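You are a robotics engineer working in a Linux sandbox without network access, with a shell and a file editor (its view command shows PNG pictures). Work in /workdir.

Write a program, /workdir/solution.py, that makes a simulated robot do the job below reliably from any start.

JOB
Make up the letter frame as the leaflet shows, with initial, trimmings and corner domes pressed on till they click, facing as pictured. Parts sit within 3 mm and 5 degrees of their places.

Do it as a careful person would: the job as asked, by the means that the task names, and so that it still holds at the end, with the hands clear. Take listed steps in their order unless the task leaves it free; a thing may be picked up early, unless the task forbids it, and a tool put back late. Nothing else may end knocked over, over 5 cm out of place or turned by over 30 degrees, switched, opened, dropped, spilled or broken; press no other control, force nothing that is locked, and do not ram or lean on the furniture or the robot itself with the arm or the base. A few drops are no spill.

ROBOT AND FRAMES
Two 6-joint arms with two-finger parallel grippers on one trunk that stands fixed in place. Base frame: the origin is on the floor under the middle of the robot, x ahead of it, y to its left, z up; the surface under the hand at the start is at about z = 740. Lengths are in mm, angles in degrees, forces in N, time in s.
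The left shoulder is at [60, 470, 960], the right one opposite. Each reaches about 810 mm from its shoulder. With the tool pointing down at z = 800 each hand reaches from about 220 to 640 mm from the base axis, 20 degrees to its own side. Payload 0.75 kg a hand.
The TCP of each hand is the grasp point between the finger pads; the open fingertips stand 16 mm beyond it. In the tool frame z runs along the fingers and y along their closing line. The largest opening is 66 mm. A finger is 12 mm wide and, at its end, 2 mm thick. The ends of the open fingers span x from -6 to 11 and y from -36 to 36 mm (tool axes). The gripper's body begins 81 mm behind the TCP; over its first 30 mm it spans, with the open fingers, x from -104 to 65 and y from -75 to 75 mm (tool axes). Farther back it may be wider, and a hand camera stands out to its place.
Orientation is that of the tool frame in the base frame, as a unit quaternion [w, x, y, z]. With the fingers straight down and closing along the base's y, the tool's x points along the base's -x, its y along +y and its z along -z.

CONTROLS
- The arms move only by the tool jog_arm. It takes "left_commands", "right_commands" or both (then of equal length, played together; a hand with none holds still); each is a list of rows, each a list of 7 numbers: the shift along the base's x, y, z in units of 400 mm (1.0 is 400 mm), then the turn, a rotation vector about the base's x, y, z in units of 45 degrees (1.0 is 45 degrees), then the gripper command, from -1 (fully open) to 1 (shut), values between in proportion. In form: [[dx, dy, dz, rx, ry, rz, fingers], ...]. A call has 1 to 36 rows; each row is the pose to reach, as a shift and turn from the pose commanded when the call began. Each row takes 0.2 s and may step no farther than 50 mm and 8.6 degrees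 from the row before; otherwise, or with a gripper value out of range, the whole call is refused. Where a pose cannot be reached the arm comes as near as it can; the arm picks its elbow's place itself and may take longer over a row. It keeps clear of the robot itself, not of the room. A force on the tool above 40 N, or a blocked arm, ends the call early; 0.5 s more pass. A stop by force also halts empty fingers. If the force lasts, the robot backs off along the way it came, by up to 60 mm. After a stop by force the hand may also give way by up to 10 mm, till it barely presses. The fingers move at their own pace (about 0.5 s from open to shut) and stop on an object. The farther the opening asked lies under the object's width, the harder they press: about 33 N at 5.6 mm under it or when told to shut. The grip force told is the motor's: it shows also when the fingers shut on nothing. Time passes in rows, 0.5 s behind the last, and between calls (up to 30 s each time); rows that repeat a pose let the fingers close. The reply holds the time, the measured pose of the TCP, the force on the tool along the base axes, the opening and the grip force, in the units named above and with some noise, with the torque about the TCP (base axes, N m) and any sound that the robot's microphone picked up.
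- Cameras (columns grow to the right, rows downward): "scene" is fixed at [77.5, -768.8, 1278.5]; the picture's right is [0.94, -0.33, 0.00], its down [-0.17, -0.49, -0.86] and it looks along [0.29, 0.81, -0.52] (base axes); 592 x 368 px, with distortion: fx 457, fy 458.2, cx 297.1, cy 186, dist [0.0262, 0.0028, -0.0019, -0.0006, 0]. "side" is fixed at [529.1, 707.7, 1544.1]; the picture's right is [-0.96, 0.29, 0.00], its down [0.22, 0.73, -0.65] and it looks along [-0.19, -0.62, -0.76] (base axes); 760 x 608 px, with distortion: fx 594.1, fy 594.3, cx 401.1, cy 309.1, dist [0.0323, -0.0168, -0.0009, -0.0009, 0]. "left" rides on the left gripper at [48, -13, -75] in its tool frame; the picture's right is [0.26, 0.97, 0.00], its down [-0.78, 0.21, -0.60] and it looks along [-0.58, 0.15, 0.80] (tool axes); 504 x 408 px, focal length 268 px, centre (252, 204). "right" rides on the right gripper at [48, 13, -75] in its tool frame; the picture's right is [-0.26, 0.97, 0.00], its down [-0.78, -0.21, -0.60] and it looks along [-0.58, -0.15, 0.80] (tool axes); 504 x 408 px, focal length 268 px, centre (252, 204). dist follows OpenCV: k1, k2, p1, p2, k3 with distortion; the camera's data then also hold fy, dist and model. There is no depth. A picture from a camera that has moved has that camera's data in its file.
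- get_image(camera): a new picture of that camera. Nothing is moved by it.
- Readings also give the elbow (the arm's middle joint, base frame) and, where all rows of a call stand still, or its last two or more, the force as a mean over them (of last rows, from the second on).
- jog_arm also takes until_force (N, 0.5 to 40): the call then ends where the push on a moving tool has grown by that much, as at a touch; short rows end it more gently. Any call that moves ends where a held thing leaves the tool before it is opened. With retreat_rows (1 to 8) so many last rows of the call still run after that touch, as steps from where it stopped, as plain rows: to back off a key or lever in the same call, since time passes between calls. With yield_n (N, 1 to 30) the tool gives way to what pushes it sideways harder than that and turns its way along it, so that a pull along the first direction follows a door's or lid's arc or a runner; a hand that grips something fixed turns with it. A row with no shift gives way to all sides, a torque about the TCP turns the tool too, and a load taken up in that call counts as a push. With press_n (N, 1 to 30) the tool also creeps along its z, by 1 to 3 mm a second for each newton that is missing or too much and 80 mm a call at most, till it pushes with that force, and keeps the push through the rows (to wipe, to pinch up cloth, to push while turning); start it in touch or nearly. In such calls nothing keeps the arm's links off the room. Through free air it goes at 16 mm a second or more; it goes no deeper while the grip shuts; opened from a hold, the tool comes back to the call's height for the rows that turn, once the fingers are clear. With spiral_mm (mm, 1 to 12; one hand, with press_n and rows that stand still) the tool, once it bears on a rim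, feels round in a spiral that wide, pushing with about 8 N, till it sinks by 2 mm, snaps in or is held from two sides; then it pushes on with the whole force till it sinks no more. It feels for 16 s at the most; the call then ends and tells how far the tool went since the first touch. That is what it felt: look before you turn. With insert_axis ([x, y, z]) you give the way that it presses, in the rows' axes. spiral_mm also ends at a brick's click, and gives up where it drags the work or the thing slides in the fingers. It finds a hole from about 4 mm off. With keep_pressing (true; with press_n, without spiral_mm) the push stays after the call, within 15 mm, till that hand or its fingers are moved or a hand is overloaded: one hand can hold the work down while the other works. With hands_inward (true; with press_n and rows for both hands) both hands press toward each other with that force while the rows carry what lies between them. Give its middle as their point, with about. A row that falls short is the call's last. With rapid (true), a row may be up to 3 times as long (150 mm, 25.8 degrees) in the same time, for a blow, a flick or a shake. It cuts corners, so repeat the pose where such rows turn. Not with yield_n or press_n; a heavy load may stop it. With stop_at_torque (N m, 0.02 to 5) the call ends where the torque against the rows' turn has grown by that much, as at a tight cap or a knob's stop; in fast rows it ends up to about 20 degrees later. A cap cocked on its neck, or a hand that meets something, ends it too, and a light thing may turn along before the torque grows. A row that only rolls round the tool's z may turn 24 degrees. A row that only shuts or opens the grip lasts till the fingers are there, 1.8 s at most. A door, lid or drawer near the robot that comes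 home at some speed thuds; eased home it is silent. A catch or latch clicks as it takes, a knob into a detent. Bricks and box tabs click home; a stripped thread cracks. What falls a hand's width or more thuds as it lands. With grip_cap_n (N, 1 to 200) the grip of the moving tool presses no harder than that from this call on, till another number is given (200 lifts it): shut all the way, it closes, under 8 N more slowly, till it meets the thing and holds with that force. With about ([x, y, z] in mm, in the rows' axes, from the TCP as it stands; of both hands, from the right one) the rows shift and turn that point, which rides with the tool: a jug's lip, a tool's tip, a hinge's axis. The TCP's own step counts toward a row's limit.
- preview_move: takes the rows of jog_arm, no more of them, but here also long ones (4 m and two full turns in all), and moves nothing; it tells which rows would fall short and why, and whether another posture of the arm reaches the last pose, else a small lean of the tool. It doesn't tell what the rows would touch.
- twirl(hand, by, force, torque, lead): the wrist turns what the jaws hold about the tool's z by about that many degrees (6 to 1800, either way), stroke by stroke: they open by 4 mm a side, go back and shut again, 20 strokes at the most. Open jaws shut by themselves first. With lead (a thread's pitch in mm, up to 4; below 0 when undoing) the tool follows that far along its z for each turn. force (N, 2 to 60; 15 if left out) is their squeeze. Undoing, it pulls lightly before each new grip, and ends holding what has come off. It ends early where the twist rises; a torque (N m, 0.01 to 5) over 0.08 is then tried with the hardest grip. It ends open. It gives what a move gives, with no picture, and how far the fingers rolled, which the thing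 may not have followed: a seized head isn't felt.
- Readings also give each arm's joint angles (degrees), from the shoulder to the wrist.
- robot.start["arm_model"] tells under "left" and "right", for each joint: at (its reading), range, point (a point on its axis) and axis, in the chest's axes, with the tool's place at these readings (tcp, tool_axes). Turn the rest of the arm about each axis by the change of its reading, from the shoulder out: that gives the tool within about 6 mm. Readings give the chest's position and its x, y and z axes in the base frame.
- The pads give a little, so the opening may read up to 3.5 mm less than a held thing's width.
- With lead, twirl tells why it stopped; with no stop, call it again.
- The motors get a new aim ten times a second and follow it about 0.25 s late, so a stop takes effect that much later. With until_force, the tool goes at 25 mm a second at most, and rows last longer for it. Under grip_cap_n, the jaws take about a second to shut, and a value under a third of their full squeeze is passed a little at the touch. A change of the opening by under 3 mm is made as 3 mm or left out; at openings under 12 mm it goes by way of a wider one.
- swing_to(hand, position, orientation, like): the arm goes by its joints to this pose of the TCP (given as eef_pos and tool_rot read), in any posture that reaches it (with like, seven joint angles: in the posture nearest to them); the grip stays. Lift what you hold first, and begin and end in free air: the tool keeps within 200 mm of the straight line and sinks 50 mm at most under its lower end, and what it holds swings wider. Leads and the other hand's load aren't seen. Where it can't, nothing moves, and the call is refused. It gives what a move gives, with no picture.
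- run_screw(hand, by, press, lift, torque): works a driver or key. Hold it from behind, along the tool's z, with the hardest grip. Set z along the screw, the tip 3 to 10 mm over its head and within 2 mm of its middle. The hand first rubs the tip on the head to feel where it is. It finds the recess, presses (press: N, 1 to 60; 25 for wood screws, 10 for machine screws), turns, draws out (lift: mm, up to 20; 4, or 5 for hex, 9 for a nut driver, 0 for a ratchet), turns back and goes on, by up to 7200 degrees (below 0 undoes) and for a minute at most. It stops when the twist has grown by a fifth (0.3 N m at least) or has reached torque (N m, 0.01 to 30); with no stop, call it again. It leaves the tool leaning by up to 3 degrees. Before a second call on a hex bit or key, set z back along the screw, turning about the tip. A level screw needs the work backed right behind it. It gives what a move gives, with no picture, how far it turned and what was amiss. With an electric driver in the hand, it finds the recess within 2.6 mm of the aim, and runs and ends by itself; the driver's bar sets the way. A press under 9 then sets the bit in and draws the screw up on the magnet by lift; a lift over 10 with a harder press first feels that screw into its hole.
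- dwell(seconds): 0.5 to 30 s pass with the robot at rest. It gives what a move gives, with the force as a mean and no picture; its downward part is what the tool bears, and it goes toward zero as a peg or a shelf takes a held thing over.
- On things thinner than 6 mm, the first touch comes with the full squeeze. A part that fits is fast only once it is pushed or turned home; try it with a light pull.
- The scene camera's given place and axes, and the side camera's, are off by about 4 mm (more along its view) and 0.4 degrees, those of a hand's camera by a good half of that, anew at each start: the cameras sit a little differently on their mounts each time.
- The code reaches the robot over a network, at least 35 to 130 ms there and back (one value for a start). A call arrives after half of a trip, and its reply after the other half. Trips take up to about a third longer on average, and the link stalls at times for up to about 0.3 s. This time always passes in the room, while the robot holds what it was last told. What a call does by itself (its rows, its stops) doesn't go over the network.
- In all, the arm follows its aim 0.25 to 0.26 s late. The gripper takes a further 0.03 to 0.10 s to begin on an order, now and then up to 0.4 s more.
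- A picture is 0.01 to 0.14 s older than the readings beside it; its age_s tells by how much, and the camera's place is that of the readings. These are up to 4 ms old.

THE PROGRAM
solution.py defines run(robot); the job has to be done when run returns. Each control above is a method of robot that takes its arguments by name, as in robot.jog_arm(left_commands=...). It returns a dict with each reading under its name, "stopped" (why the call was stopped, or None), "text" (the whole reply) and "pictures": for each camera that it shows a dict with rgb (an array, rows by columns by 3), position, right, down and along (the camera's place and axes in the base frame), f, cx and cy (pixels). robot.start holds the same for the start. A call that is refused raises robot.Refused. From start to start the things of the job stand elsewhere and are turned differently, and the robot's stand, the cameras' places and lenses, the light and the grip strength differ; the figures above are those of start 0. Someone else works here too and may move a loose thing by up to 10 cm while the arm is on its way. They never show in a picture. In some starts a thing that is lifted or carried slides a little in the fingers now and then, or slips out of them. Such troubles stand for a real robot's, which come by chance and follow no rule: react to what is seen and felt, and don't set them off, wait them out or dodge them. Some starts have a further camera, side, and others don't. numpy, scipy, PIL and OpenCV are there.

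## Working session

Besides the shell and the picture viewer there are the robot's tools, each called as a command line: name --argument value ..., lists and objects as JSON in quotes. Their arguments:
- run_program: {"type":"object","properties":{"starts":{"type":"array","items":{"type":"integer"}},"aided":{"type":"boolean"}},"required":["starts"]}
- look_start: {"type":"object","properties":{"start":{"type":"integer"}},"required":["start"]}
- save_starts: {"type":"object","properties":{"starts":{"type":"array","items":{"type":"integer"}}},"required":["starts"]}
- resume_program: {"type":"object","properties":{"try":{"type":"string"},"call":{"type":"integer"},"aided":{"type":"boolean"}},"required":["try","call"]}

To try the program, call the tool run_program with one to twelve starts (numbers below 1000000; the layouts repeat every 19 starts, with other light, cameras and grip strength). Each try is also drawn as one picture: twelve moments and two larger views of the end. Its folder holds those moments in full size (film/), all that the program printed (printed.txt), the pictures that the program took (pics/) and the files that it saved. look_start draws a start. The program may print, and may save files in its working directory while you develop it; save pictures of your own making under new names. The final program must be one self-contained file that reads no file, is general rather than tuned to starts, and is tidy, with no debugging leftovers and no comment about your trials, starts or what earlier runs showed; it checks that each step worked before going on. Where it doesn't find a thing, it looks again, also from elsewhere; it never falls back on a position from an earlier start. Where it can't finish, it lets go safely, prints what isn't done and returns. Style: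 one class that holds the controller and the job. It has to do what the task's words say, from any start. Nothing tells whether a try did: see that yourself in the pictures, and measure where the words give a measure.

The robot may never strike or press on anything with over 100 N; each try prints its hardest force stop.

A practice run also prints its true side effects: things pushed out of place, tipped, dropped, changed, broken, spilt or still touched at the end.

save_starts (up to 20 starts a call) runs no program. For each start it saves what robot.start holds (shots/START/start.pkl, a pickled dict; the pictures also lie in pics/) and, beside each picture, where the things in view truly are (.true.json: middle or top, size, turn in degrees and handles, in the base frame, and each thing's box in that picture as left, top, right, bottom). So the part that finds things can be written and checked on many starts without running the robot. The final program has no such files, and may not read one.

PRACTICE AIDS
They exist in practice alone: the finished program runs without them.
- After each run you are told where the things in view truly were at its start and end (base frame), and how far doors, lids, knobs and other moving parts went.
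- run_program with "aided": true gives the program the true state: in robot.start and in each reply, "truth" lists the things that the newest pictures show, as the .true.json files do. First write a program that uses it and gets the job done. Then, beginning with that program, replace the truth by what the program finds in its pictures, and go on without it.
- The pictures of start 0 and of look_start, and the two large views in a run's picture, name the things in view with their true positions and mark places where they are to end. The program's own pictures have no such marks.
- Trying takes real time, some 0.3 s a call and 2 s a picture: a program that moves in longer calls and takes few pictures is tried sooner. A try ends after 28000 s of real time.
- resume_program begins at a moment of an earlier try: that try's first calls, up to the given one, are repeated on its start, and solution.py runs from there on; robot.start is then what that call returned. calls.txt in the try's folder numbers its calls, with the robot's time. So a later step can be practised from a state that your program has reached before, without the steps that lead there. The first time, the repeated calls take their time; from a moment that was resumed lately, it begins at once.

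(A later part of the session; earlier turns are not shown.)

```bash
        self.rise(hand, 35, 7)

    def put_down(self, pose):
        hand, part, in_tool = self.held.hand, self.held.part, self.held.pose
        tool, point = pose @ inverse(in_tool), in_tool[:3, 3]
        self.travel(hand, shift(z=30) @ tool)
        self.lower_onto(hand, shift(z=1) @ tool, point)
        self.bear_down(hand, point, [(3, np.inf)], pose[2, 3] - 6)
        part.pose, part.regrips = pose, part.regrips + 1
        self.let_go(hand, self.held.opening + 4)

    def find_place(self, view, place):
        """Where a place truly lies for this posture of the arm, by the pegs and parts around it."""
        fittings, goal = self.fittings(), self.board @ place
        board, score = fit_outline(view, fittings, self.board, [1.5, 1.5, 1, .25, .25, .3], goal, (3, 2, 1.3, .9, .7))
        board = board if score > .4 else self.board
        for solid in fittings.solids[:len(PEGS) + len(PINS)]:
            if norm(solid[:, :2].mean(0) - place[:2, 3]) < 1:
                peg = shape_of([np.c_[solid[:, :2], np.maximum(solid[:, 2], place[2, 3])]])
                closer, found = fit_outline(view, peg, board, [.7, .7, .01, .01, .01, .01], goal, (1.5, 1, .7))
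                self.trace('peg', found, (closer @ place - board @ place)[:2, 3])
                board = closer if found > .5 else board
        self.trace('scene', score, (board @ place - goal)[:3, 3], rotation_between(goal, board @ place))
        return board @ place

    def aim_held(self, move):
        """Hovers by the place and measures it and the held part; gives the place, or None if the part has slid."""
        held, hand = self.held, self.held.hand
        tool = self.board @ move.place @ turn(0, move.lean) @ inverse(held.pose)
        self.travel(hand, shift(z=38) @ tool)
        view = self.look(hand)
        seen, score = self.seen_in_fingers(view)
        slide = norm(spot_of(seen, (0, 0, 0)) - spot_of(held.seen, (0, 0, 0)))
        twist = norm(rotation_between(held.seen, seen))
        self.trace('hover', score, (seen - held.seen)[:3, 3], rotation_between(held.seen, seen), self.now[f'{hand}_gripper_width'])
        if score < .4 or slide > 3 or twist > 7:
            return None
        hidden = silhouette(view, held.part.kind.shape, self.tool(hand) @ held.pose)
        view.clear[cv2.dilate(hidden, np.ones((9, 9))) > 0] = 0
        return self.find_place(view, move.place)

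    def set_on_pegs(self, move):
        """Lowers the held part on to its pegs, feeling round if it misses; gives its pose once it is on."""
        hand, kind = self.held.hand, self.held.part.kind
        for along, across in SEARCH:
            goal = self.aim_held(move)
            if goal is None:
                break
            in_tool = self.held.pose
            tool = goal @ shift(z=kind.peg) @ turn(0, move.lean) @ inverse(in_tool)
            sideways = tool[:2, 1] / norm(tool[:2, 1])
            tool = shift(*across * sideways + along * sideways[::-1] * [1, -1]) @ tool
            self.lower_onto(hand, shift(z=-.5) @ tool, in_tool[:3, 3])
            entered = goal[2, 3] + kind.peg - 2.5
            forces = [(4, np.inf), (8, np.inf), (11, np.inf)] + [(15, entered), (19, entered)] * kind.clicks
            height = self.bear_down(hand, in_tool[:3, 3], forces, goal[2, 3] + (-2 if kind.clicks else 2))
            self.trace('set', along, across, height - goal[2, 3], self.clicks)
            if height < entered:
                return goal
            self.rise(hand, 12, 4)
        return None

    def press_home(self, part, forces):
        """Presses on a part's crown with the shut fingertips; gives how much too high it then stands."""
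        crown = spot_of(part.pose, part.kind.crown)
        heading, tilt = np.array(list(product(ALL_ROUND, range(0, 61, 5)))).T
        tips = finger_points(0, 1)[[0, 4]].mean(0)
        corner = np.where(tilt[:, None] > 3, finger_points(0, 1)[0], tips)
        grips = Record(poses=turn(2, heading) @ turn(1, 180 - tilt) @ shift(*-corner.T), widths=0 * tilt,
                       costs=(tilt / 25) ** 2)
        relief = self.relief(part)
        costs = {hand: self.grip_costs(hand, grips, shift(*crown), relief, 0) + 2 * (hand != self.active) for hand in HANDS}
        move = self.best_move(grips, costs, dict.fromkeys(HANDS, 0))
        hand, tool, point = move.hand, shift(*crown) @ move.grip, inverse(move.grip)[:3, 3]
        self.travel(hand, shift(z=30) @ tool, 20)
        view = self.look(hand)
        pose, score = fit_outline(view, part.kind.shape, part.pose, [2, 2, 1, .3, .3, .3])
        self.set_fingers(hand, 0, grip_cap_n=200)
        self.lower_onto(hand, shift(*(pose - part.pose)[:3, 3] * (score > .5)) @ shift(z=2) @ tool, point)
        height = self.bear_down(hand, point, [(force, np.inf) for force in forces], crown[2] - 4)
        self.rise(hand, 30)
        self.trace('pressed', hand, score, (pose - part.pose)[:3, 3], height - crown[2], self.clicks)
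        return height - crown[2]

    def install(self, part, move):
        """Sets the held part in its place and presses it home; tells whether that worked."""
        hand, kind, clicks = self.held.hand, part.kind, self.clicks
        goal = self.set_on_pegs(move)
        if goal is None:
            self.put_down(part.pose)
            return False
        self.let_go(hand, self.held.opening)
        part.pose = goal
        view = self.look(hand)
        pose, score = self.lying_in_fingers(view, kind, goal)
        self.trace('placed', score, (inverse(goal) @ pose)[:3, 3], wrapped(yaw_of(pose) - yaw_of(goal)))
        if kind.clicks and self.clicks == clicks:
            self.press_home(part, range(6, 37, 5))
        part.done = self.clicks > clicks or not kind.clicks
        if part.done:
            part.pose = self.board @ move.place
        return part.done

    def fit_part(self, name, place):
        """Does one step of the leaflet, trying again where something goes wrong."""
        for _ in range(10):
            left = [part for part in self.parts if part.kind.name == name and not part.done]
            part = min(left, key=lambda part: np.inf if part.pose is None
                       else norm((part.pose - self.board @ place)[:2, 3]))
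            try:
                if not self.inspect(part):
                    self.survey()
                    continue
                if part.pose[2, 3] == RISER_TOP:
                    self.riser = part.pose
                move = self.plan(part, place)
                self.trace('plan', move.hand, move.cost, 'tilt', 180 - slope_of(move.grip), 'lean', getattr(move, 'lean', 0),
                           'rest', None if move.rest is None else (move.rest[:3, 3], yaw_of(move.rest)))
                if move.cost > 100:
                    raise RuntimeError(f'no grip brings the {name} to its place')
                if not self.pick_up(part, move):
                    continue
                if move.rest is not None:
                    self.put_down(move.rest)
                elif self.install(part, move):
                    return
            except InterruptedError as stop:
                print(stop)
                self.let_go(self.active, self.now[f'{self.active}_gripper_width'] + 10)
        raise RuntimeError(f'the {name} would not go on')

    def trace(self, *values):
        pass

    def do_job(self):
        self.parts = [Record(kind=KINDS[name], pose=None, done=False, regrips=0) for name, *_ in STEPS]
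        try:
            self.prepare()
            self.survey()
            for name, *place in STEPS:
                self.fit_part(name, flat(*place))
        except (RuntimeError, InterruptedError, self.robot.Refused) as trouble:
            print('Stopped:', trouble)
        if self.active:
            self.park(self.active)
        missing = [part.kind.name for part in self.parts if not part.done]
        print('Not done: ' + ', '.join(missing) if missing else 'The frame is made up.')
EOF
cat >> src/b_kit.py <<'EOF'


# Offsets, along and across the hand's heading, at which a hole is felt for.
SEARCH = [(0, 0), (2.2, 0), (-2.2, 0), (0, 2.2), (0, -2.2), (4, 0), (-4, 0)]
EOF
cat > src/z_run.py <<'EOF'


def run(robot):
    FrameMaker(robot).do_job()
EOF
cat > src/dev.py <<'EOF'


# ---- development wrapper
import pickle, time, traceback
np.set_printoptions(precision=2,suppress=True,linewidth=220)
class Tap:
    def __init__(s,robot): s.r=robot; s.start=robot.start; s.Refused=robot.Refused; s.n=0; s.last=None
    def __getattr__(s,k):
        def f(**kw):
            s.n+=1; r=getattr(s.r,k)(**kw); s.last=r
            if k!='get_image':
                for ln in r['text'].split('\n'):
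                    if not ln.startswith(('left','right','chest','time_s','stops so','stopped in')): OUT.append(f'   >> {s.n} {ln[:200]}')
            return r
        return f
OUT=[]
def fmt(v):
    if isinstance(v,(float,np.floating)): return f'{v:.2f}'
    if isinstance(v,(tuple,list)): return '('+' '.join(map(fmt,v))+')'
    if isinstance(v,np.ndarray): return '['+' '.join(f'{x:.1f}' for x in v.ravel())+']'
    return str(v)
class Dev(FrameMaker):
    def __init__(s,robot): s.log=[]; s.tag=''; s.truth=None; s.pushes=None; super().__init__(Tap(robot))
    def trace(s,*v): OUT.append(f'{s.robot.n} '+' '.join(map(fmt,v)))
    def look(s,hand):
        import sys
        v=super().look(hand); r=s.robot.last; s.truth=r.get('truth'); v.n=s.robot.n; f=sys._getframe(1); tag=f.f_code.co_name
        if tag=='look_at': tag=f.f_back.f_code.co_name
        s.log.append(dict(n=s.robot.n,tag=tag,name=s.tag,hand=hand,q=s.readings(hand),now={k:v for k,v in s.now.items() if k.startswith(hand)},err=s.errors[hand].copy(),board=s.board.copy(),w=s.now[hand+'_gripper_width'],truth=s.truth,green=s.green[hand],focal=v.focal,
                          held=s.held and (s.held.part.kind.name,s.held.pose.copy()),parts=[(p.kind.name,None if p.pose is None else p.pose.copy(),p.done) for p in s.parts],tray=s.tray,riser=s.riser))
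        return v
    def play(s,hand,path,opening=None,**k):
        try: super().play(hand,path,opening,**k)
        finally:
            if s.pushes is not None: s.pushes.append((*(spot_of(s.tool(hand),s.pp)-s.p0),s.now[hand+'_ft_force'][2]))
    def bear_down(s,hand,point,forces,floor):
        s.pp=point; s.p0=spot_of(s.tool(hand),point); s.pushes=[]
        try: return super().bear_down(hand,point,forces,floor)
        finally: s.trace('   push',' '.join(f'{p[2]:.1f}/{p[3]:.0f}' for p in s.pushes),'side',np.array(s.pushes[-1][:2])); s.pushes=None
    def fit_part(s,name,place): s.tag=name; s.trace('=====',name,place[:2,3],'cpu',round(time.process_time())); super().fit_part(name,place)
    def share_out(s,chart,wanted):
        r=super().share_out(chart,wanted); s.trace('survey',r,[(p.kind.name[:7],None if p.pose is None else np.r_[p.pose[:2,3],yaw_of(p.pose)].round()) for p in wanted]); return r
    def prepare(s):
        super().prepare()
        for h in HANDS:
            M=[project(Record(pose=camera_pose(h,x.joints,s.errors[h]),**vars(x)),moved(s.board,PEGS)[x.numbers])-x.pixels for x in s.sightings if x.hand==h]
            s.trace(h,len(M),'rms',float(np.sqrt((np.vstack(M)**2).mean())),s.errors[h][:12],s.errors[h][24:])
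        s.trace('board',s.board[:3,3],yaw_of(s.board))
    def save(s):
        open('trace.txt','w').write('\n'.join(OUT)+'\n')
        pickle.dump(dict(log=s.log,errors=s.errors,board=s.board,sight=s.sightings,start=s.robot.start.get('truth')),open('log.pkl','wb'))
EOF
cat > src/e12.py <<'EOF'
def run(robot):
    b=Dev(robot)
    try: b.do_job()
    except Exception: traceback.print_exc()
    finally: b.save(); print('calls',b.robot.n,'pictures',len(b.log),'cpu',round(time.process_time()))
EOF
./mk.sh e12.py
cat > plans.py <<'EOF'
from inst import *
import json
B={0:(437,70),1:(490,73),2:(532,66),3:(442,70),4:(547,64),5:(541,-74),6:(439,53),7:(493,80),8:(491,22),9:(488,68),10:(484,69),11:(589,17),12:(440,-30),13:(441,-19),14:(541,14),15:(543,17),16:(537,-22),17:(495,123),18:(593,76)}
NAME=dict(large='large rose',small='small rose',medium='medium rose',dome='corner dome',sprig='leaf sprig',fly='butterfly',white='white bead',blue='blue bead',yellow='yellow bead')
def scene(n):
    T={}
    for f in glob.glob(f'shots/{n}/pics/*.true.json'):
        j=json.load(open(f)); j=j if isinstance(j,list) else j.get('things') or list(j.values())[0]
        for t in j: T[(t['name'],*t['centre'])]=t
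    M=[t for t in T.values() if t['name']=='corner dome']; c=np.mean([t['centre'] for t in M],0); tray=flat(c[0],c[1],744,M[0]['yaw'])@inverse(flat(332.5,-254,744,-97))
    b=FrameMaker.__new__(FrameMaker); b.board=flat(*B[n],748,-90); b.riser=None; b.active=None; b.parts=[]
    def add(name,pose): b.parts.append(Record(kind=KINDS[name],pose=pose,done=False,regrips=0))
    for k,(x,y,a) in REF.items(): add(NAME[k.rstrip('0123')],tray@flat(x,y,744,dict(white=300,blue=30,yellow=40).get(k,a)-97))
    for t in T.values():
        nm={'mount card':'card','dotted initial':'initial'}.get(t['name'],t['name'])
        if nm in('card','initial','long moulding','short moulding'): add(nm,flat(*t['centre'][:2],t['foot_top_z'][0],t['yaw']))
    b.tray=tray@flat(377,-259.5,744,-97); b.right_limit=moved(b.tray,TRAY_RIM.solids[0])[:,1].min()-10
    return b
if __name__=='__main__':
  for n in map(int,sys.argv[1:]) if sys.argv[1:] else range(19):
    b=scene(n); o=f'{n:2d} '; t=time.time()
    for name,*pl in STEPS:
        place=flat(*pl); L=[p for p in b.parts if p.kind.name==name and not p.done]
        if not L: o+=' ?'+name; continue
        part=min(L,key=lambda p:norm((p.pose-b.board@place)[:2,3])); o+=' '+''.join(w[0] for w in name.split())+':'
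        if name=='card': b.riser=part.pose
        for i in range(3):
            m=b.plan(part,place); tl=180-slope_of(m.grip); o+=f"{m.hand[0].upper()}{'-' if m.grip[2,0]>1e-3 else ''}{tl:.0f}"+('>' if m.rest is not None else (f'l{m.lean}' if m.lean else ''))
            if m.rest is None or m.cost>100: o+=f'({m.cost:.0f})' if m.cost>7 else ''; break
            part.pose=m.rest; part.regrips+=1
        part.done=True; part.pose=b.board@place
    print(o,f'{time.time()-t:.0f}s',flush=True)
EOF
(python plans.py 0 1 2 3 4 5 6 7 8 9 > p1.txt 2>&1 &) ; python plans.py 10 11 12 13 14 15 16 17 18 > p2.txt 2>&1; sleep 20; cat p1.txt p2.txt
```

```text
 0  c:L5 i:L5 yb:R30 wb:R20 bb:R-20 lr:R-25 sr:R20 mr:R10 sr:R0>L0 lr:R35 b:R0>L0 ls:R15>L30 lm:L-15 lm:L-5 sm:L-5 sm:L-25 cd:L30 cd:R20 cd:R40 cd:R-10 2s
 1  c:L-10 i:L0 yb:R35 wb:R30 bb:R25 lr:R30 sr:R30 mr:R15 sr:R-5>L0 lr:R0>L0 b:R-5>L-10 ls:R20>L35 lm:L-15 lm:L0 sm:L0 sm:L-25 cd:L40 cd:R30 cd:R0>L0 cd:R0 2s
 2  c:L-20 i:L-20 yb:R40 wb:R35 bb:R30 lr:R45 sr:R35 mr:R0>R25 sr:R0>L10 lr:R0>L0 b:R0>L-25 ls:R15>L35 lm:L-15>L-25l-4 lm:L-5 sm:L5 sm:R-25 cd:R0>L20 cd:R35 cd:R0>L0 cd:R-5 3s
 3  c:L5 i:L-20 yb:R30 wb:R20 bb:R-15 lr:R-25 sr:R20 mr:R-5 sr:R0>L0 lr:R35 b:R0>L0 ls:R15>L30 lm:L-15 lm:L-5 sm:L0 sm:L-25l4 cd:L25 cd:R20 cd:R40 cd:R-5 2s
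 4  c:L-25 i:L-25 yb:R0>L-5 wb:R35 bb:R30 lr:R40 sr:R35 mr:R0>R30 sr:R0>L15 lr:R0>L0 b:R0>L-25 ls:R15>L35 lm:L30l8(11) lm:L-5 sm:L5 sm:L15>R35 cd:R0>L25 cd:R40 cd:R0>L0 cd:R10 3s
 5  c:R20 i:R-25 yb:R15 wb:R10 bb:R-5 lr:R20 sr:R15 mr:R-5 sr:R-5>R25 lr:R-25 b:R50(228) ls:R15 lm:L20>R35l4(9) lm:L-20 sm:L-25 sm:L20>R20 cd:R0>L40 cd:R20 cd:R25 cd:R0 2s
 6  c:L-5(102) i:L25 yb:R25 wb:R20 bb:R-10 lr:R-20 sr:R15 mr:R-5 sr:R0>L0 lr:R30 b:R0>L0 ls:R15>L30 lm:L-15 lm:L-5 sm:L-5 sm:L-25 cd:L35 cd:R15 cd:R35 cd:R-5 2s
 7  c:L-10 i:L-10 yb:R35 wb:R30 bb:R-25 lr:R40 sr:R30 mr:R15 sr:R0>L0 lr:R0>L0 b:R0>L-10 ls:R15>L35 lm:L-15l-4 lm:L0 sm:L0 sm:L-25 cd:L45 cd:R30 cd:R0>L0 cd:R-5 2s
 8  c:L-25 i:R0>L-25 yb:R25 wb:R20 bb:R-15 lr:R-25 sr:R-20 mr:R-5 sr:R40 lr:R30 b:R0>L-20 ls:R15>L35 lm:L-25l-4 lm:L-5 sm:L0 sm:L-5>R-10 cd:R0>L15 cd:R25 cd:R35 cd:R-10 2s
 9  c:L-10 i:L-5 yb:R35 wb:R30 bb:R-25 lr:R40 sr:R25 mr:R15 sr:R0>L0 lr:R-5>L0 b:R0>L-10 ls:R15>L35 lm:L-20 lm:L0 sm:L0 sm:L-25 cd:L30 cd:R30 cd:R0>L0 cd:R-5 2s
10  c:L-10 i:L15 yb:R35 wb:R30 bb:R-25 lr:R35 sr:R25 mr:R10 sr:R0>L0 lr:R0>L0 b:R0>L-5 ls:R15>L35 lm:L-20 lm:L0 sm:L5 sm:L-25 cd:L40 cd:R30 cd:R0>L0 cd:R-5 2s
11  c:L0>(151) i:R5>(149) yb:R40 wb:R35 bb:R30 lr:R40 sr:R35 mr:R0>R30 sr:R-20>L30 lr:R0>L20 b:R25>(324) ls:R45>(324) lm:L35l24(190) lm:L15 sm:L-15 sm:L5>R35 cd:R0>L35 cd:R40 cd:R10>L-5 cd:R10 2s
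12  c:R-10 i:R-15 yb:R-5 wb:R0 bb:R-5 lr:R-5 sr:R0 mr:R-5 sr:R-15 lr:R15 b:R35 ls:R15 lm:L-25l-4 lm:L-10 sm:L0 sm:L-10>R0 cd:R40 cd:R-5 cd:R15 cd:R-10 1s
13  c:R15 i:R-20 yb:R-10 wb:R0 bb:R-5 lr:R-5 sr:R0 mr:R-5 sr:R20 lr:R20 b:R40 ls:R15 lm:L-20 lm:L5 sm:L0 sm:L-5>R5 cd:R45 cd:R-5 cd:R20 cd:R-5 1s
14  c:L0>L40 i:R0>L40 yb:R30 wb:R25 bb:R20 lr:R35 sr:R25 mr:R15 sr:R0>L20 lr:R35 b:R0>(109) ls:R20>L40 lm:L-25l-16(23) lm:L-15 sm:L-10 sm:L0>R-20 cd:R0>L30 cd:R30 cd:R40 cd:R0 2s
15  c:L35 i:L40 yb:R30 wb:R25 bb:R20 lr:R35 sr:R30 mr:R15 sr:R0>L20 lr:R0>L10 b:R-5>(111) ls:R20>L40 lm:L0>L-25l-16(23) lm:L-15 sm:L-10 sm:L10>R-20 cd:R0>L30 cd:R35 cd:R40 cd:R0 2s
16  c:R35 i:R45 yb:R25 wb:R20 bb:R15 lr:R-25 sr:R20 mr:R10 sr:R10>L25 lr:R30 b:R10>(146) ls:R15>(124) lm:L10>R-25l12(16) lm:L-20 sm:L-15 sm:L0>R20 cd:R0>L30 cd:R25 cd:R35 cd:R0 2s
17  c:L-5 i:L5 yb:R0>L0 wb:L30 bb:L30 lr:R45 sr:L25 mr:R0>L-10 sr:R0>L0 lr:R0>L0 b:R0>L0 ls:L40 lm:L-20 lm:L0 sm:L0 sm:L-25 cd:L20 cd:R40 cd:L35 cd:R15 3s
18  c:L0>L35 i:L35 yb:R0>L15 wb:R5>L20 bb:R40 lr:R0>(132) sr:R0>L35 mr:R0>L35 sr:R0>L20 lr:R-10>L10 b:R-5>(211) ls:R25>L40 lm:L-25l24(43) lm:L-15 sm:L-15 sm:L0>R35 cd:R0>L30 cd:R50(167) cd:R10>L-5 cd:R20 4s
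```

```bash
cd /workdir; ls; cat mk.sh; wc -l src/*.py; cat src/a_head.py
```

```text
ba.pkl
ba.py
base.py
boards.pkl
cal0.pkl
dry.py
dv.py
e1.py
e2.py
e3.py
e4.py
e5.py
e6.py
geo.py
inst.py
kin.py
lib.py
mk.sh
mont.py
p1.txt
p2.txt
pics
plans.py
recal.py
runs
sheet.py
shots
shp.py
shp0.pkl
shp1.pkl
shp2.pkl
shp2.py
shp3.pkl
solution.py
src
start0
t1.py
t10.py
t11.py
t12.py
t13.py
t14.py
t15.py
t16.py
t17.py
t18.py
t19.py
t2.py
t20.py
t21.py
t22.py
t23.py
t24.py
t25.py
t26.py
t27.py
t3.py
t4.py
t5.py
t6.py
t7.py
t8.py
t9.py
v
#!/bin/bash
# mk.sh [experiment]: builds solution.py
cd /workdir/src
if [ -z "$1" ]; then cat a_head.py b_kit.py c_vision.py d_motion.py e_job.py z_run.py > ../solution.py
else cat a_head.py b_kit.py c_vision.py d_motion.py $(ls e_job.py 2>/dev/null) dev.py $1 > ../solution.py; fi
cat a_head.py b_kit.py c_vision.py d_motion.py $(ls e_job.py 2>/dev/null) > ../lib.py
  191 src/a_head.py
  171 src/b_kit.py
  272 src/c_vision.py
  309 src/d_motion.py
   51 src/dev.py
   29 src/e10.py
    4 src/e11.py
    5 src/e12.py
   34 src/e7.py
    8 src/e8.py
   17 src/e9.py
  404 src/e_job.py
   95 src/x0.py
   55 src/x1.py
    4 src/z_run.py
 1649 total
"""Makes up the rose letter frame with two soft arms and their hand cameras.

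The arms are first calibrated on the pegs of the board. Each part is then found by its colour,
measured by fitting its outline, gripped, measured again in the fingers, set on its peg and
pressed home. Lengths are in mm, angles in degrees, forces in N; poses are 4 x 4 matrices.
"""
from itertools import product
from types import SimpleNamespace as Record

import cv2
import numpy as np
from scipy.optimize import least_squares
from scipy.spatial.transform import Rotation


# ---------------------------------------------------------------- geometry

def turn(axis, degrees):
    """Pose(s) turned about the x, y or z axis (0, 1, 2)."""
    angle = np.radians(degrees)
    pose = np.broadcast_to(np.eye(4), np.shape(angle) + (4, 4)).copy()
    i, j = (axis + 1) % 3, (axis + 2) % 3
    pose[..., i, i] = pose[..., j, j] = np.cos(angle)
    pose[..., j, i], pose[..., i, j] = np.sin(angle), -np.sin(angle)
    return pose


def shift(x=0., y=0., z=0.):
    """Pose(s) moved without a turn."""
    offset = np.stack(np.broadcast_arrays(x, y, z), -1)
    pose = np.broadcast_to(np.eye(4), offset.shape[:-1] + (4, 4)).copy()
    pose[..., :3, 3] = offset
    return pose


def screw(step):
    """Pose from a shift and a rotation vector, six numbers in all."""
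    pose = shift(*step[:3])
    pose[:3, :3] = cv2.Rodrigues(np.radians(np.array(step[3:], float)))[0]
    return pose


def rotation_between(start, end):
    """Rotation vector, in the outer axes, that turns one pose into the other."""
    matrix = end[..., :3, :3] @ np.swapaxes(start[..., :3, :3], -1, -2)
    return Rotation.from_matrix(matrix).as_rotvec(degrees=True)


def moved(pose, points):
    return points @ np.swapaxes(pose[..., :3, :3], -1, -2) + pose[..., None, :3, 3]


def spot_of(pose, point):
    return pose[..., :3, :3] @ np.array(point, float) + pose[..., :3, 3]


def flat(x, y, z, yaw):
    return shift(x, y, z) @ turn(2, yaw)


def yaw_of(pose):
    return np.degrees(np.arctan2(pose[..., 1, 0], pose[..., 0, 0]))


def slope_of(pose):
    return np.degrees(np.arccos(np.clip(pose[..., 2, 2], -1, 1)))


def wrapped(degrees, period=360):
    return (degrees + period / 2) % period - period / 2


inverse = np.linalg.inv
norm = np.linalg.norm


# ---------------------------------------------------------------- the robot

HANDS = ('left', 'right')
SIDE = {'left': 1, 'right': -1}
SHOULDER = {'left': np.array([60., 470, 960]), 'right': np.array([60., -470, 960])}
JOINT_SIGNS = {'left': np.array([-1, 1, 1, -1, 1, -1]), 'right': np.ones(6)}
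ELBOW_OFFSET, LINK, WRIST_TO_TCP = 59.55, 300., 199.7
STIFFNESS = np.array([6e3, 6e3, 7e3, 2e3, 2e3, 2e3])    # N mm for each degree of lag
FULL_OPENING = 66.
PINCH = np.array([4., 0., 12.])    # the spot between the pads that holds a part, in tool axes
CAMERA_MOUNT = {hand: shift(48, -13 * SIDE[hand], -75) @ turn(2, 90 - 15 * SIDE[hand])
                @ turn(0, -36.47) for hand in HANDS}
# Spread of an arm's unknowns: each joint's offset, sag and run-out; the camera's shift and turn.
ERROR_SPREAD = np.repeat([3., 3., .6, 2.2, 5., .3], [6, 6, 12, 2, 1, 3])


def joint_frames(hand, joints):
    """Frames of the six joints and, last, of the tool."""
    waist = shift(*SHOULDER[hand]) @ turn(2, joints[..., 0])
    upper = waist @ turn(1, joints[..., 1])
    fore = upper @ shift(ELBOW_OFFSET, 0, LINK) @ turn(1, joints[..., 2])
    roll = fore @ shift(z=LINK) @ turn(2, joints[..., 3])
    wrist = roll @ turn(1, joints[..., 4])
    spin = wrist @ turn(2, joints[..., 5])
    return waist, upper, fore, roll, wrist, spin, spin @ shift(z=WRIST_TO_TCP)


def forward(hand, joints):
    return joint_frames(hand, joints)[-1]


def jacobian(hand, joints, point=(0, 0, 0)):
    """Shift (per radian) and turn of a tool point with each joint."""
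    *frames, tool = joint_frames(hand, joints)
    tip = spot_of(tool, point)
    axes = [frame[..., :3, axis] for frame, axis in zip(frames, (2, 1, 1, 2, 1, 2))]
    return np.stack([np.concatenate([np.cross(axis, tip - frame[..., :3, 3]), axis], -1)
                     for frame, axis in zip(frames, axes)], -1)


def arm_joints(hand, wrist):
    """Waist, shoulder and elbow for a place of the wrist; a stretched arm if out of reach."""
    x, y, z = np.moveaxis(wrist - SHOULDER[hand], -1, 0)
    upper, radius = np.hypot(LINK, ELBOW_OFFSET), np.hypot(x, y)
    span = np.clip(np.hypot(radius, z), 10, upper + LINK - 1e-3)
    line = np.arctan2(radius, z)
    shoulder = line - np.arccos((upper ** 2 + span ** 2 - LINK ** 2) / (2 * upper * span))
    shoulder = shoulder - np.arctan2(ELBOW_OFFSET, LINK)
    forearm = line + np.arccos((LINK ** 2 + span ** 2 - upper ** 2) / (2 * LINK * span))
    return np.degrees(np.stack([np.arctan2(y, x), shoulder, forearm - shoulder], -1))


def backward(hand, pose):
    arm = arm_joints(hand, pose[..., :3, 3] - WRIST_TO_TCP * pose[..., :3, 2])
    rest = turn(1, -arm[..., 1] - arm[..., 2]) @ turn(2, -arm[..., 0]) @ pose
    wrist = [np.arctan2(rest[..., 1, 2], rest[..., 0, 2]), np.radians(slope_of(rest)),
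             np.arctan2(rest[..., 2, 1], -rest[..., 2, 0])]
    return np.concatenate([arm, np.degrees(np.stack(wrist, -1))], -1)


def joint_error(hand, joints, errors):
    """How far the joints truly lie from their readings."""
    offset, sag, sine, cosine = errors[:24].reshape(4, 6)
    load, angles = jacobian(hand, joints)[..., 2, :] / 1000, np.radians(joints)
    return offset + sag * load + sine * np.sin(angles) + cosine * np.cos(angles)


def camera_mount(hand, errors):
    return CAMERA_MOUNT[hand] @ screw(errors[24:])


def camera_pose(hand, joints, errors):
    return forward(hand, joints + joint_error(hand, joints, errors)) @ camera_mount(hand, errors)


def play_of_joints(hand, joints):
    """Middle and half width of the band in which friction holds a joint off its command."""
    friction = np.zeros_like(joints) + [.17, .3, .3, .22, .22, .22]
    friction[..., 1] += .0016 * abs(jacobian(hand, joints)[..., 2, 1])
    return friction * [0, -1, 0, 0, 0, 0] - [0, .45, .25, .03, .17, .03], friction


def strain(joints):
    """Cost of a posture; over 100 it is past a joint's limit or has a straight wrist."""
    value = np.concatenate([joints[..., [1]], -joints[..., [2, 4]], abs(joints[..., 3:])], -1)
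    easy, limit = np.array([[54, -40, -36, 110, 105, 140], [67, -17, -19, 155, 121, 167]])
    share = np.maximum(value - easy, 0) / (limit - easy)
    return (2 * share ** 2 + 100 * share * (share > 1)).sum(-1)


def pointing(heading, tilt):
    """Tool pose about the pinch: fingers tilted from straight down toward a heading."""
    return turn(2, heading) @ turn(1, 180 - np.asarray(tilt, float)) @ shift(*-PINCH)


def tip_drop(tilt):
    """How far the lowest corner of the fingertips lies under the pinch."""
    return 4.5 * np.cos(np.radians(tilt)) + np.sin(np.radians(tilt)) * np.where(tilt > 0, 4.2, -5.6)


def finger_points(opening, side):
    """Points on one finger, from its tip up to its carriage, in tool axes."""
    depths = np.array([0, 4, 9, 15, 22, 30, 42, 57.])
    blade = [(8.2 + .255 * d - across * (9.8 + .385 * d), opening / 2 + out * (1.5 + .3 * d), 16.5 - d)
             for d, across, out in product(depths, (0, .5, 1), (0, 1))]
    carriage = list(product((-10, 31.5), opening / 2 + np.array([0, 15, 30]), (-42, -62)))
    return np.array(blade + carriage) * [1, side, 1]


def hand_points(hand, opening):
    body = [*product((-34, 34), (-75, -38, 0, 38, 75), (-81, -111)),
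            *product((-104, -70), (-32, 32), (-81, -111, -140)),
            *product((40, 65), -13 * SIDE[hand] + np.array([-14, 0, 14]), (-62, -88))]
    return np.vstack([finger_points(opening, 1), finger_points(opening, -1), body])
```

```bash
cd /workdir; cat src/b_kit.py
```

```text
# ---------------------------------------------------------------- the kit
# Board axes: u to the right and v away from the robot, from the middle of its top face.
# A part's axes are those of the board once it faces as pictured, from the middle of its underside.

def circle(radius, z, u=0., v=0., count=24):
    angles = np.arange(count) * 2 * np.pi / count
    return np.c_[u + radius * np.cos(angles), v + radius * np.sin(angles), z + 0 * angles]


def lathe(*profile, u=0., v=0.):
    return np.vstack([circle(radius, z, u, v) for radius, z in profile])


def ball(radius, z, v=0.):
    return lathe(*[(radius * np.cos(a), z + radius * np.sin(a)) for a in np.radians(range(-60, 90, 20))], v=v)


def level_loop(corners, z):
    return np.c_[np.array(corners, float), np.full(len(corners), z)]


def prism(corners, low, high):
    return np.vstack([level_loop(corners, low), level_loop(corners, high)])


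def oblong(left, right, half_width):
    return [(left, -half_width), (right, -half_width), (right, half_width), (left, half_width)]


def shape_of(solids, sheets=(), marks=()):
    """Convex solids and thin sheets make up the silhouette; marks are edges that lie on top."""
    return Record(solids=list(solids), sheets=list(sheets), marks=list(marks))


def rose_shape(radii, heights, bud):
    rim = circle(np.array(radii), np.array(heights), count=len(radii))
    return shape_of([lathe((7.5, 0), (7.5, 8)), lathe(*bud, u=-.5)], [rim])


def moulding_shape(length, lap):
    """A strip with a hole in each half-lapped end; lap gives the heights of those ends."""
    end = length / 2
    steps = np.linspace(22 - end, end - 22, 5)
    body = [prism(oblong(left, right, 11), 0, 12) for left, right in zip(steps, steps[1:])]
    laps = [prism(oblong(side * end, side * (end - 22), 11), *lap) for side in (1, -1)]
    top = end if lap[1] == 12 else end - 22
    holes = [circle(2.8, lap[1], side * (end - 11)) for side in (1, -1)]
    return shape_of(body + laps, marks=[level_loop(oblong(-top, top, 11), 12)] + holes)


LARGE_ROSE = rose_shape(
    [16.6, 15.8, 15.5, 16.3, 16.4, 16.3, 16.6, 16.6, 15, 12.8, 14.6, 15.2, 15.8, 16.1, 16.3, 16.1, 15.3, 13.8, 13.6, 15,
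     16.5, 17.6, 18.4, 19, 18.7, 18, 16.1, 15.4, 15.7, 15.7, 15.5, 15.2, 15.1, 14.3, 14, 16.1, 17.2, 17.9, 17.9, 17.3],
    [13.4, 13.1, 11.8, 10.8, 10.9, 12.5, 14.4, 14.9, 13.9, 12.6, 12.4, 13.3, 13.8, 13.5, 12.9, 12.7, 12.5, 11.9, 11.3, 11.4,
     11.5, 11.7, 12.5, 13.1, 13, 12.9, 12.4, 11.9, 12.8, 14.2, 15.1, 15.2, 15.2, 14.5, 12.3, 11.1, 12.6, 14.2, 14.4, 13.7],
    [(12, 17.3), (5, 21)])
MEDIUM_ROSE = rose_shape(
    [14.4, 15.7, 16.4, 16.4, 16, 15.6, 14.7, 14.8, 16, 16.2, 15.7, 14.7, 13.9, 13.3, 12.2, 12.9, 14.3, 15.3, 16.2, 17,
     17.1, 16.3, 14.9, 12.8, 13.4, 15.4, 16.9, 17.1, 16.6, 16.3, 16.1, 14.7, 13.9, 15.2, 16, 16.3, 16.4, 16.2, 15.2, 13.9],
    [11.1, 11.7, 12.5, 12.9, 12.9, 13, 12.5, 11.1, 11.1, 11.7, 11.9, 11.9, 11.9, 12.1, 11.8, 10.7, 10.6, 11.5, 12.5, 13.3,
     13.8, 13.8, 13.4, 12.6, 11.6, 11.4, 12.1, 12.9, 13.6, 14, 13.9, 13, 11.7, 11.9, 12.5, 12.6, 12.5, 12.3, 12, 11.6],
    [(9.3, 18), (3, 19.5)])
SMALL_ROSE = rose_shape(
    [12.2, 10.9, 12.4, 13.5, 13.9, 13.7, 13.5, 13.4, 13, 11.9, 10.5, 11.7, 13.2, 14.1, 14.3, 14, 13.4, 12.7, 11.9, 12.2,
     13.2, 13.7, 13.9, 13.8, 13.3, 12.4, 13.6, 14.1, 13.8, 13.9, 14.1, 14, 13.7, 12.3, 11.9, 12.9, 13.2, 13.3, 13.3, 13],
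    [12.2, 11.8, 11.3, 11.3, 11.3, 11.6, 12.4, 13, 12.7, 11.7, 10.9, 11.1, 12, 12.9, 13.3, 13.6, 13.6, 13.6, 13.2, 12.4,
     12, 12.2, 12.5, 12.6, 12.4, 12, 11.5, 11.6, 11.6, 11.3, 11.4, 12, 12.4, 11.9, 11, 10.9, 11, 11.2, 11.6, 12],
    [(10, 15.5), (6, 18.5)])
LEAF = np.array([(2, 5.1, 9.4), (5.6, 12.3, 10.3), (10.2, 15.3, 11.1), (16.7, 16.6, 11.9), (21.9, 17.1, 12.5),
                 (19.5, 10.3, 11.6), (16.5, 5.5, 11.4), (19.9, 4.5, 13.2)])
SPRIG = shape_of([lathe((7.4, 0), (7.4, 9)), ball(5.7, 12.2)],
                 [np.vstack([LEAF, (27.4, 0, 14.7), LEAF[::-1] * [1, -1, 1]])])
WING = np.array([(u, v, 9.8 + .32 * u) for u, v in [
    (3.2, 2.9), (3.8, 7.2), (7, 10.6), (10.6, 13.4), (14.8, 14.3), (17.9, 13.9), (19.3, 11.5), (19.3, 8.5),
    (17.4, 5.2), (13.8, 2.8), (10.3, .8), (7.6, -.8), (10.2, -3.1), (12.7, -5.8), (13.7, -9.3), (12, -12.3),
    (8.8, -12.2), (6.2, -10.6), (3.7, -8.1), (3, -4.4)]])
BUTTERFLY = shape_of([lathe((7.3, 0), (7.3, 9)), np.vstack([ball(2.3, 11.1, 12.5), ball(1.5, 11.1, -10.1)])],
                     [WING, WING * [-1, 1, 1]], [WING, WING * [-1, 1, 1]])
BEAD = shape_of([lathe((8.7, 0), (8.7, 11))], marks=[circle(8.7, 11)])
DOME = shape_of([lathe((8, 0), (8, 8), (7, 10.5), (4.1, 12.2), (1, 13))])
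CARD = shape_of([prism(oblong(-29, 29, 42), 0, 4)], marks=[circle(2.4, 4, -15, v) for v in (22, -22)])
K_ARM = np.array([(-7.4, 0), (-1.6, 0), (23.7, 34), (5, 34), (-7.4, 17)])
INITIAL = shape_of([prism(part, 0, 12) for part in (oblong(-23.7, -7.4, 34), K_ARM, K_ARM * [1, -1])])
LETTERS = {'k': [[(-2.1, 5.6), (-2.1, -4.8)], [(.5, -.9), (2.9, -4.8)], [(-1, -1.8), (2.5, 1.9)]],
           'a': [[(2.1, -3.4), (1.8, 3.4), (.7, 4.1), (-2.1, 3.9)], [(-.7, -3.8), (-2.6, -3.4), (-3, -1.3), (-1.8, .3)]],
           'y': [[(-1.8, 4.8), (0, -1.1)], [(2.9, 4.4), (-1.1, -4.1), (-3.4, -4.6)]]}


def kind_of(name, shape, tint, leeway, grips, **traits):
    """A sort of part. A grip is a spot (u, v), its width, its headings and its tilts.

    The tint is its colour against the board's green, within a leeway. It looks the same after a
    turn by its period, is gripped with the fingertips so far over its underside (clearance), with
    at most this squeeze, and is pressed at its crown. The pegs that take it stand so high.
    """
    corners = np.vstack(shape.solids + shape.sheets)
    usual = dict(period=360, clearance=2., squeeze=200, clicks=True, peg=7, letter=None, leans=[0],
                 crown=(0, 0, corners[:, 2].max()), size=2 * norm(corners[:, :2], axis=1).max())
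    return Record(name=name, shape=shape, corners=corners, tint=np.array(tint), leeway=np.array(leeway),
                  grips=grips, **{**usual, **traits})


ALL_ROUND, TILTS = range(0, 360, 10), range(-25, 61, 5)


def round_kind(name, shape, width, tint, leeway, **traits):
    return kind_of(name, shape, tint, leeway, [((0, 0), width, ALL_ROUND, TILTS)], **traits)


def moulding_kind(name, length, lap):
    grips = [((u, 0), 22, (0, 180), TILTS) for u in np.linspace(-.3, .3, 7) * length]
    return kind_of(name, moulding_shape(length, lap), (.115, .57, .03), (.035, .045, .4), grips,
                   period=180, clicks=False, peg=19 - lap[0], leans=range(-24, 25, 4))


KINDS = {kind.name: kind for kind in [
    kind_of('card', CARD, (.615, -.335, -.15), (.08, .15, .35),
            [((0, v), 58, (90, 270), TILTS) for v in (-15, 0, 15)],
            clearance=-1., squeeze=12, clicks=False, peg=11),
    kind_of('initial', INITIAL, (.53, .215, -.54), (.12, .1, .35),
            [((-10.5, 0), 27, (90, 270), TILTS)], crown=(-15, 0, 12)),
    moulding_kind('long moulding', 230, (0, 6)),
    moulding_kind('short moulding', 180, (6, 12)),
    kind_of('butterfly', BUTTERFLY, (.71, -.39, -.5), (.1, .25, .35), [((0, 1.5), 26, (0, 180), TILTS)],
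            crown=(0, 0, 13)),
    kind_of('leaf sprig', SPRIG, (-.075, -.105, -.31), (.05, .08, .3), [((-2, 0), 14, [0], range(15, 61, 5))]),
    round_kind('small rose', SMALL_ROSE, 22, (-.28, .445, -.67), (.15, .08, .5)),
    round_kind('medium rose', MEDIUM_ROSE, 24.5, (.6, .575, -.6), (.17, .08, .5)),
    round_kind('large rose', LARGE_ROSE, 27, (.28, .24, -.25), (.07, .12, .4)),
    round_kind('blue bead', BEAD, 17, (-.085, .735, -.08), (.08, .08, .35), letter='y'),
    round_kind('white bead', BEAD, 17, (.2, .475, .22), (.06, .08, .25), letter='a'),
    round_kind('yellow bead', BEAD, 17, (.39, -.4, .1), (.1, .3, .25), letter='k'),
    round_kind('corner dome', DOME, 15.5, (.43, -.33, -.3), (.12, .3, .5), period=0)]}

# The leaflet's steps: each part's place (u, v, height, turn) on the board.
STEPS = [('card', 0, 18, 0, 0), ('initial', 0, 18, 4, 0),
         ('yellow bead', -30, -47, 0, 0), ('white bead', 0, -47, 0, 0), ('blue bead', 30, -47, 0, 0),
         ('large rose', 67, 43, 0, 0), ('small rose', 50, 8, 0, 0), ('medium rose', 74, -19, 0, 0),
         ('small rose', -52, -4, 0, 0), ('large rose', -67, -43, 0, 0),
         ('butterfly', -62, 40, 0, 0), ('leaf sprig', 59, -50, 0, 0),
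         ('long moulding', 0, 79, 0, 0), ('long moulding', 0, -79, 0, 0),
         ('short moulding', -104, 0, 0, 90), ('short moulding', 104, 0, 0, 90),
         *[('corner dome', u, v, 12, 0) for v in (79, -79) for u in (-104, 104)]]
TABLE_TOP, TRAY_FLOOR, BOARD_TOP, RISER_TOP = 740., 744., 748., 750.
BOARD_SIZE = (230, 180)
PEGS = np.array([(u, v, 4) for _, u, v, _, _ in STEPS[2:12]] + [(-15, 40, 5.9), (-15, -4, 5.9)])    # their middles
PINS = [(u, v) for _, u, v, _, _ in STEPS[-4:]]
TRAY = kind_of('tray', shape_of([prism(oblong(-115, 115, 125), 0, 0)]), (.245, .585, -.76), (.05, .06, .35), [],
               period=180)
TRAY_RIM = shape_of([prism(oblong(-126, 126, 136), 0, 9)])
RISER = shape_of([prism(oblong(-20, 20, 32), -10, -2)])
BOARD = shape_of([prism(oblong(-115, 115, 90), -8, 0)])
HOLDERS = shape_of([prism(np.sign(pin) * np.array(oblong(88, 134, 23)) + [0, 1.08 * pin[1]], -8, -1) for pin in PINS])
BACKGROUNDS = np.array([(0, 0, 0), (.165, .505, -.15), TRAY.tint])    # tints of board, table and tray
CARRY_HEIGHT = 44    # over the board; clears everything that lies on the table
MAP_CORNER, MAP_SIZE = np.array([150., -700.]), np.array([640, 1400])


def peg_shape(u, v, height, radius=2.):
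    return shape_of([lathe((radius, 0), (radius, height - radius), (.3 * radius, height), u=u, v=v)])


def joined(shapes, poses):
    return shape_of(*[[moved(pose, piece) for shape, pose in zip(shapes, poses) for piece in getattr(shape, sort)]
                      for sort in ('solids', 'sheets', 'marks')])


# Offsets, along and across the hand's heading, at which a hole is felt for.
SEARCH = [(0, 0), (2.2, 0), (-2.2, 0), (0, 2.2), (0, -2.2), (4, 0), (-4, 0)]
```

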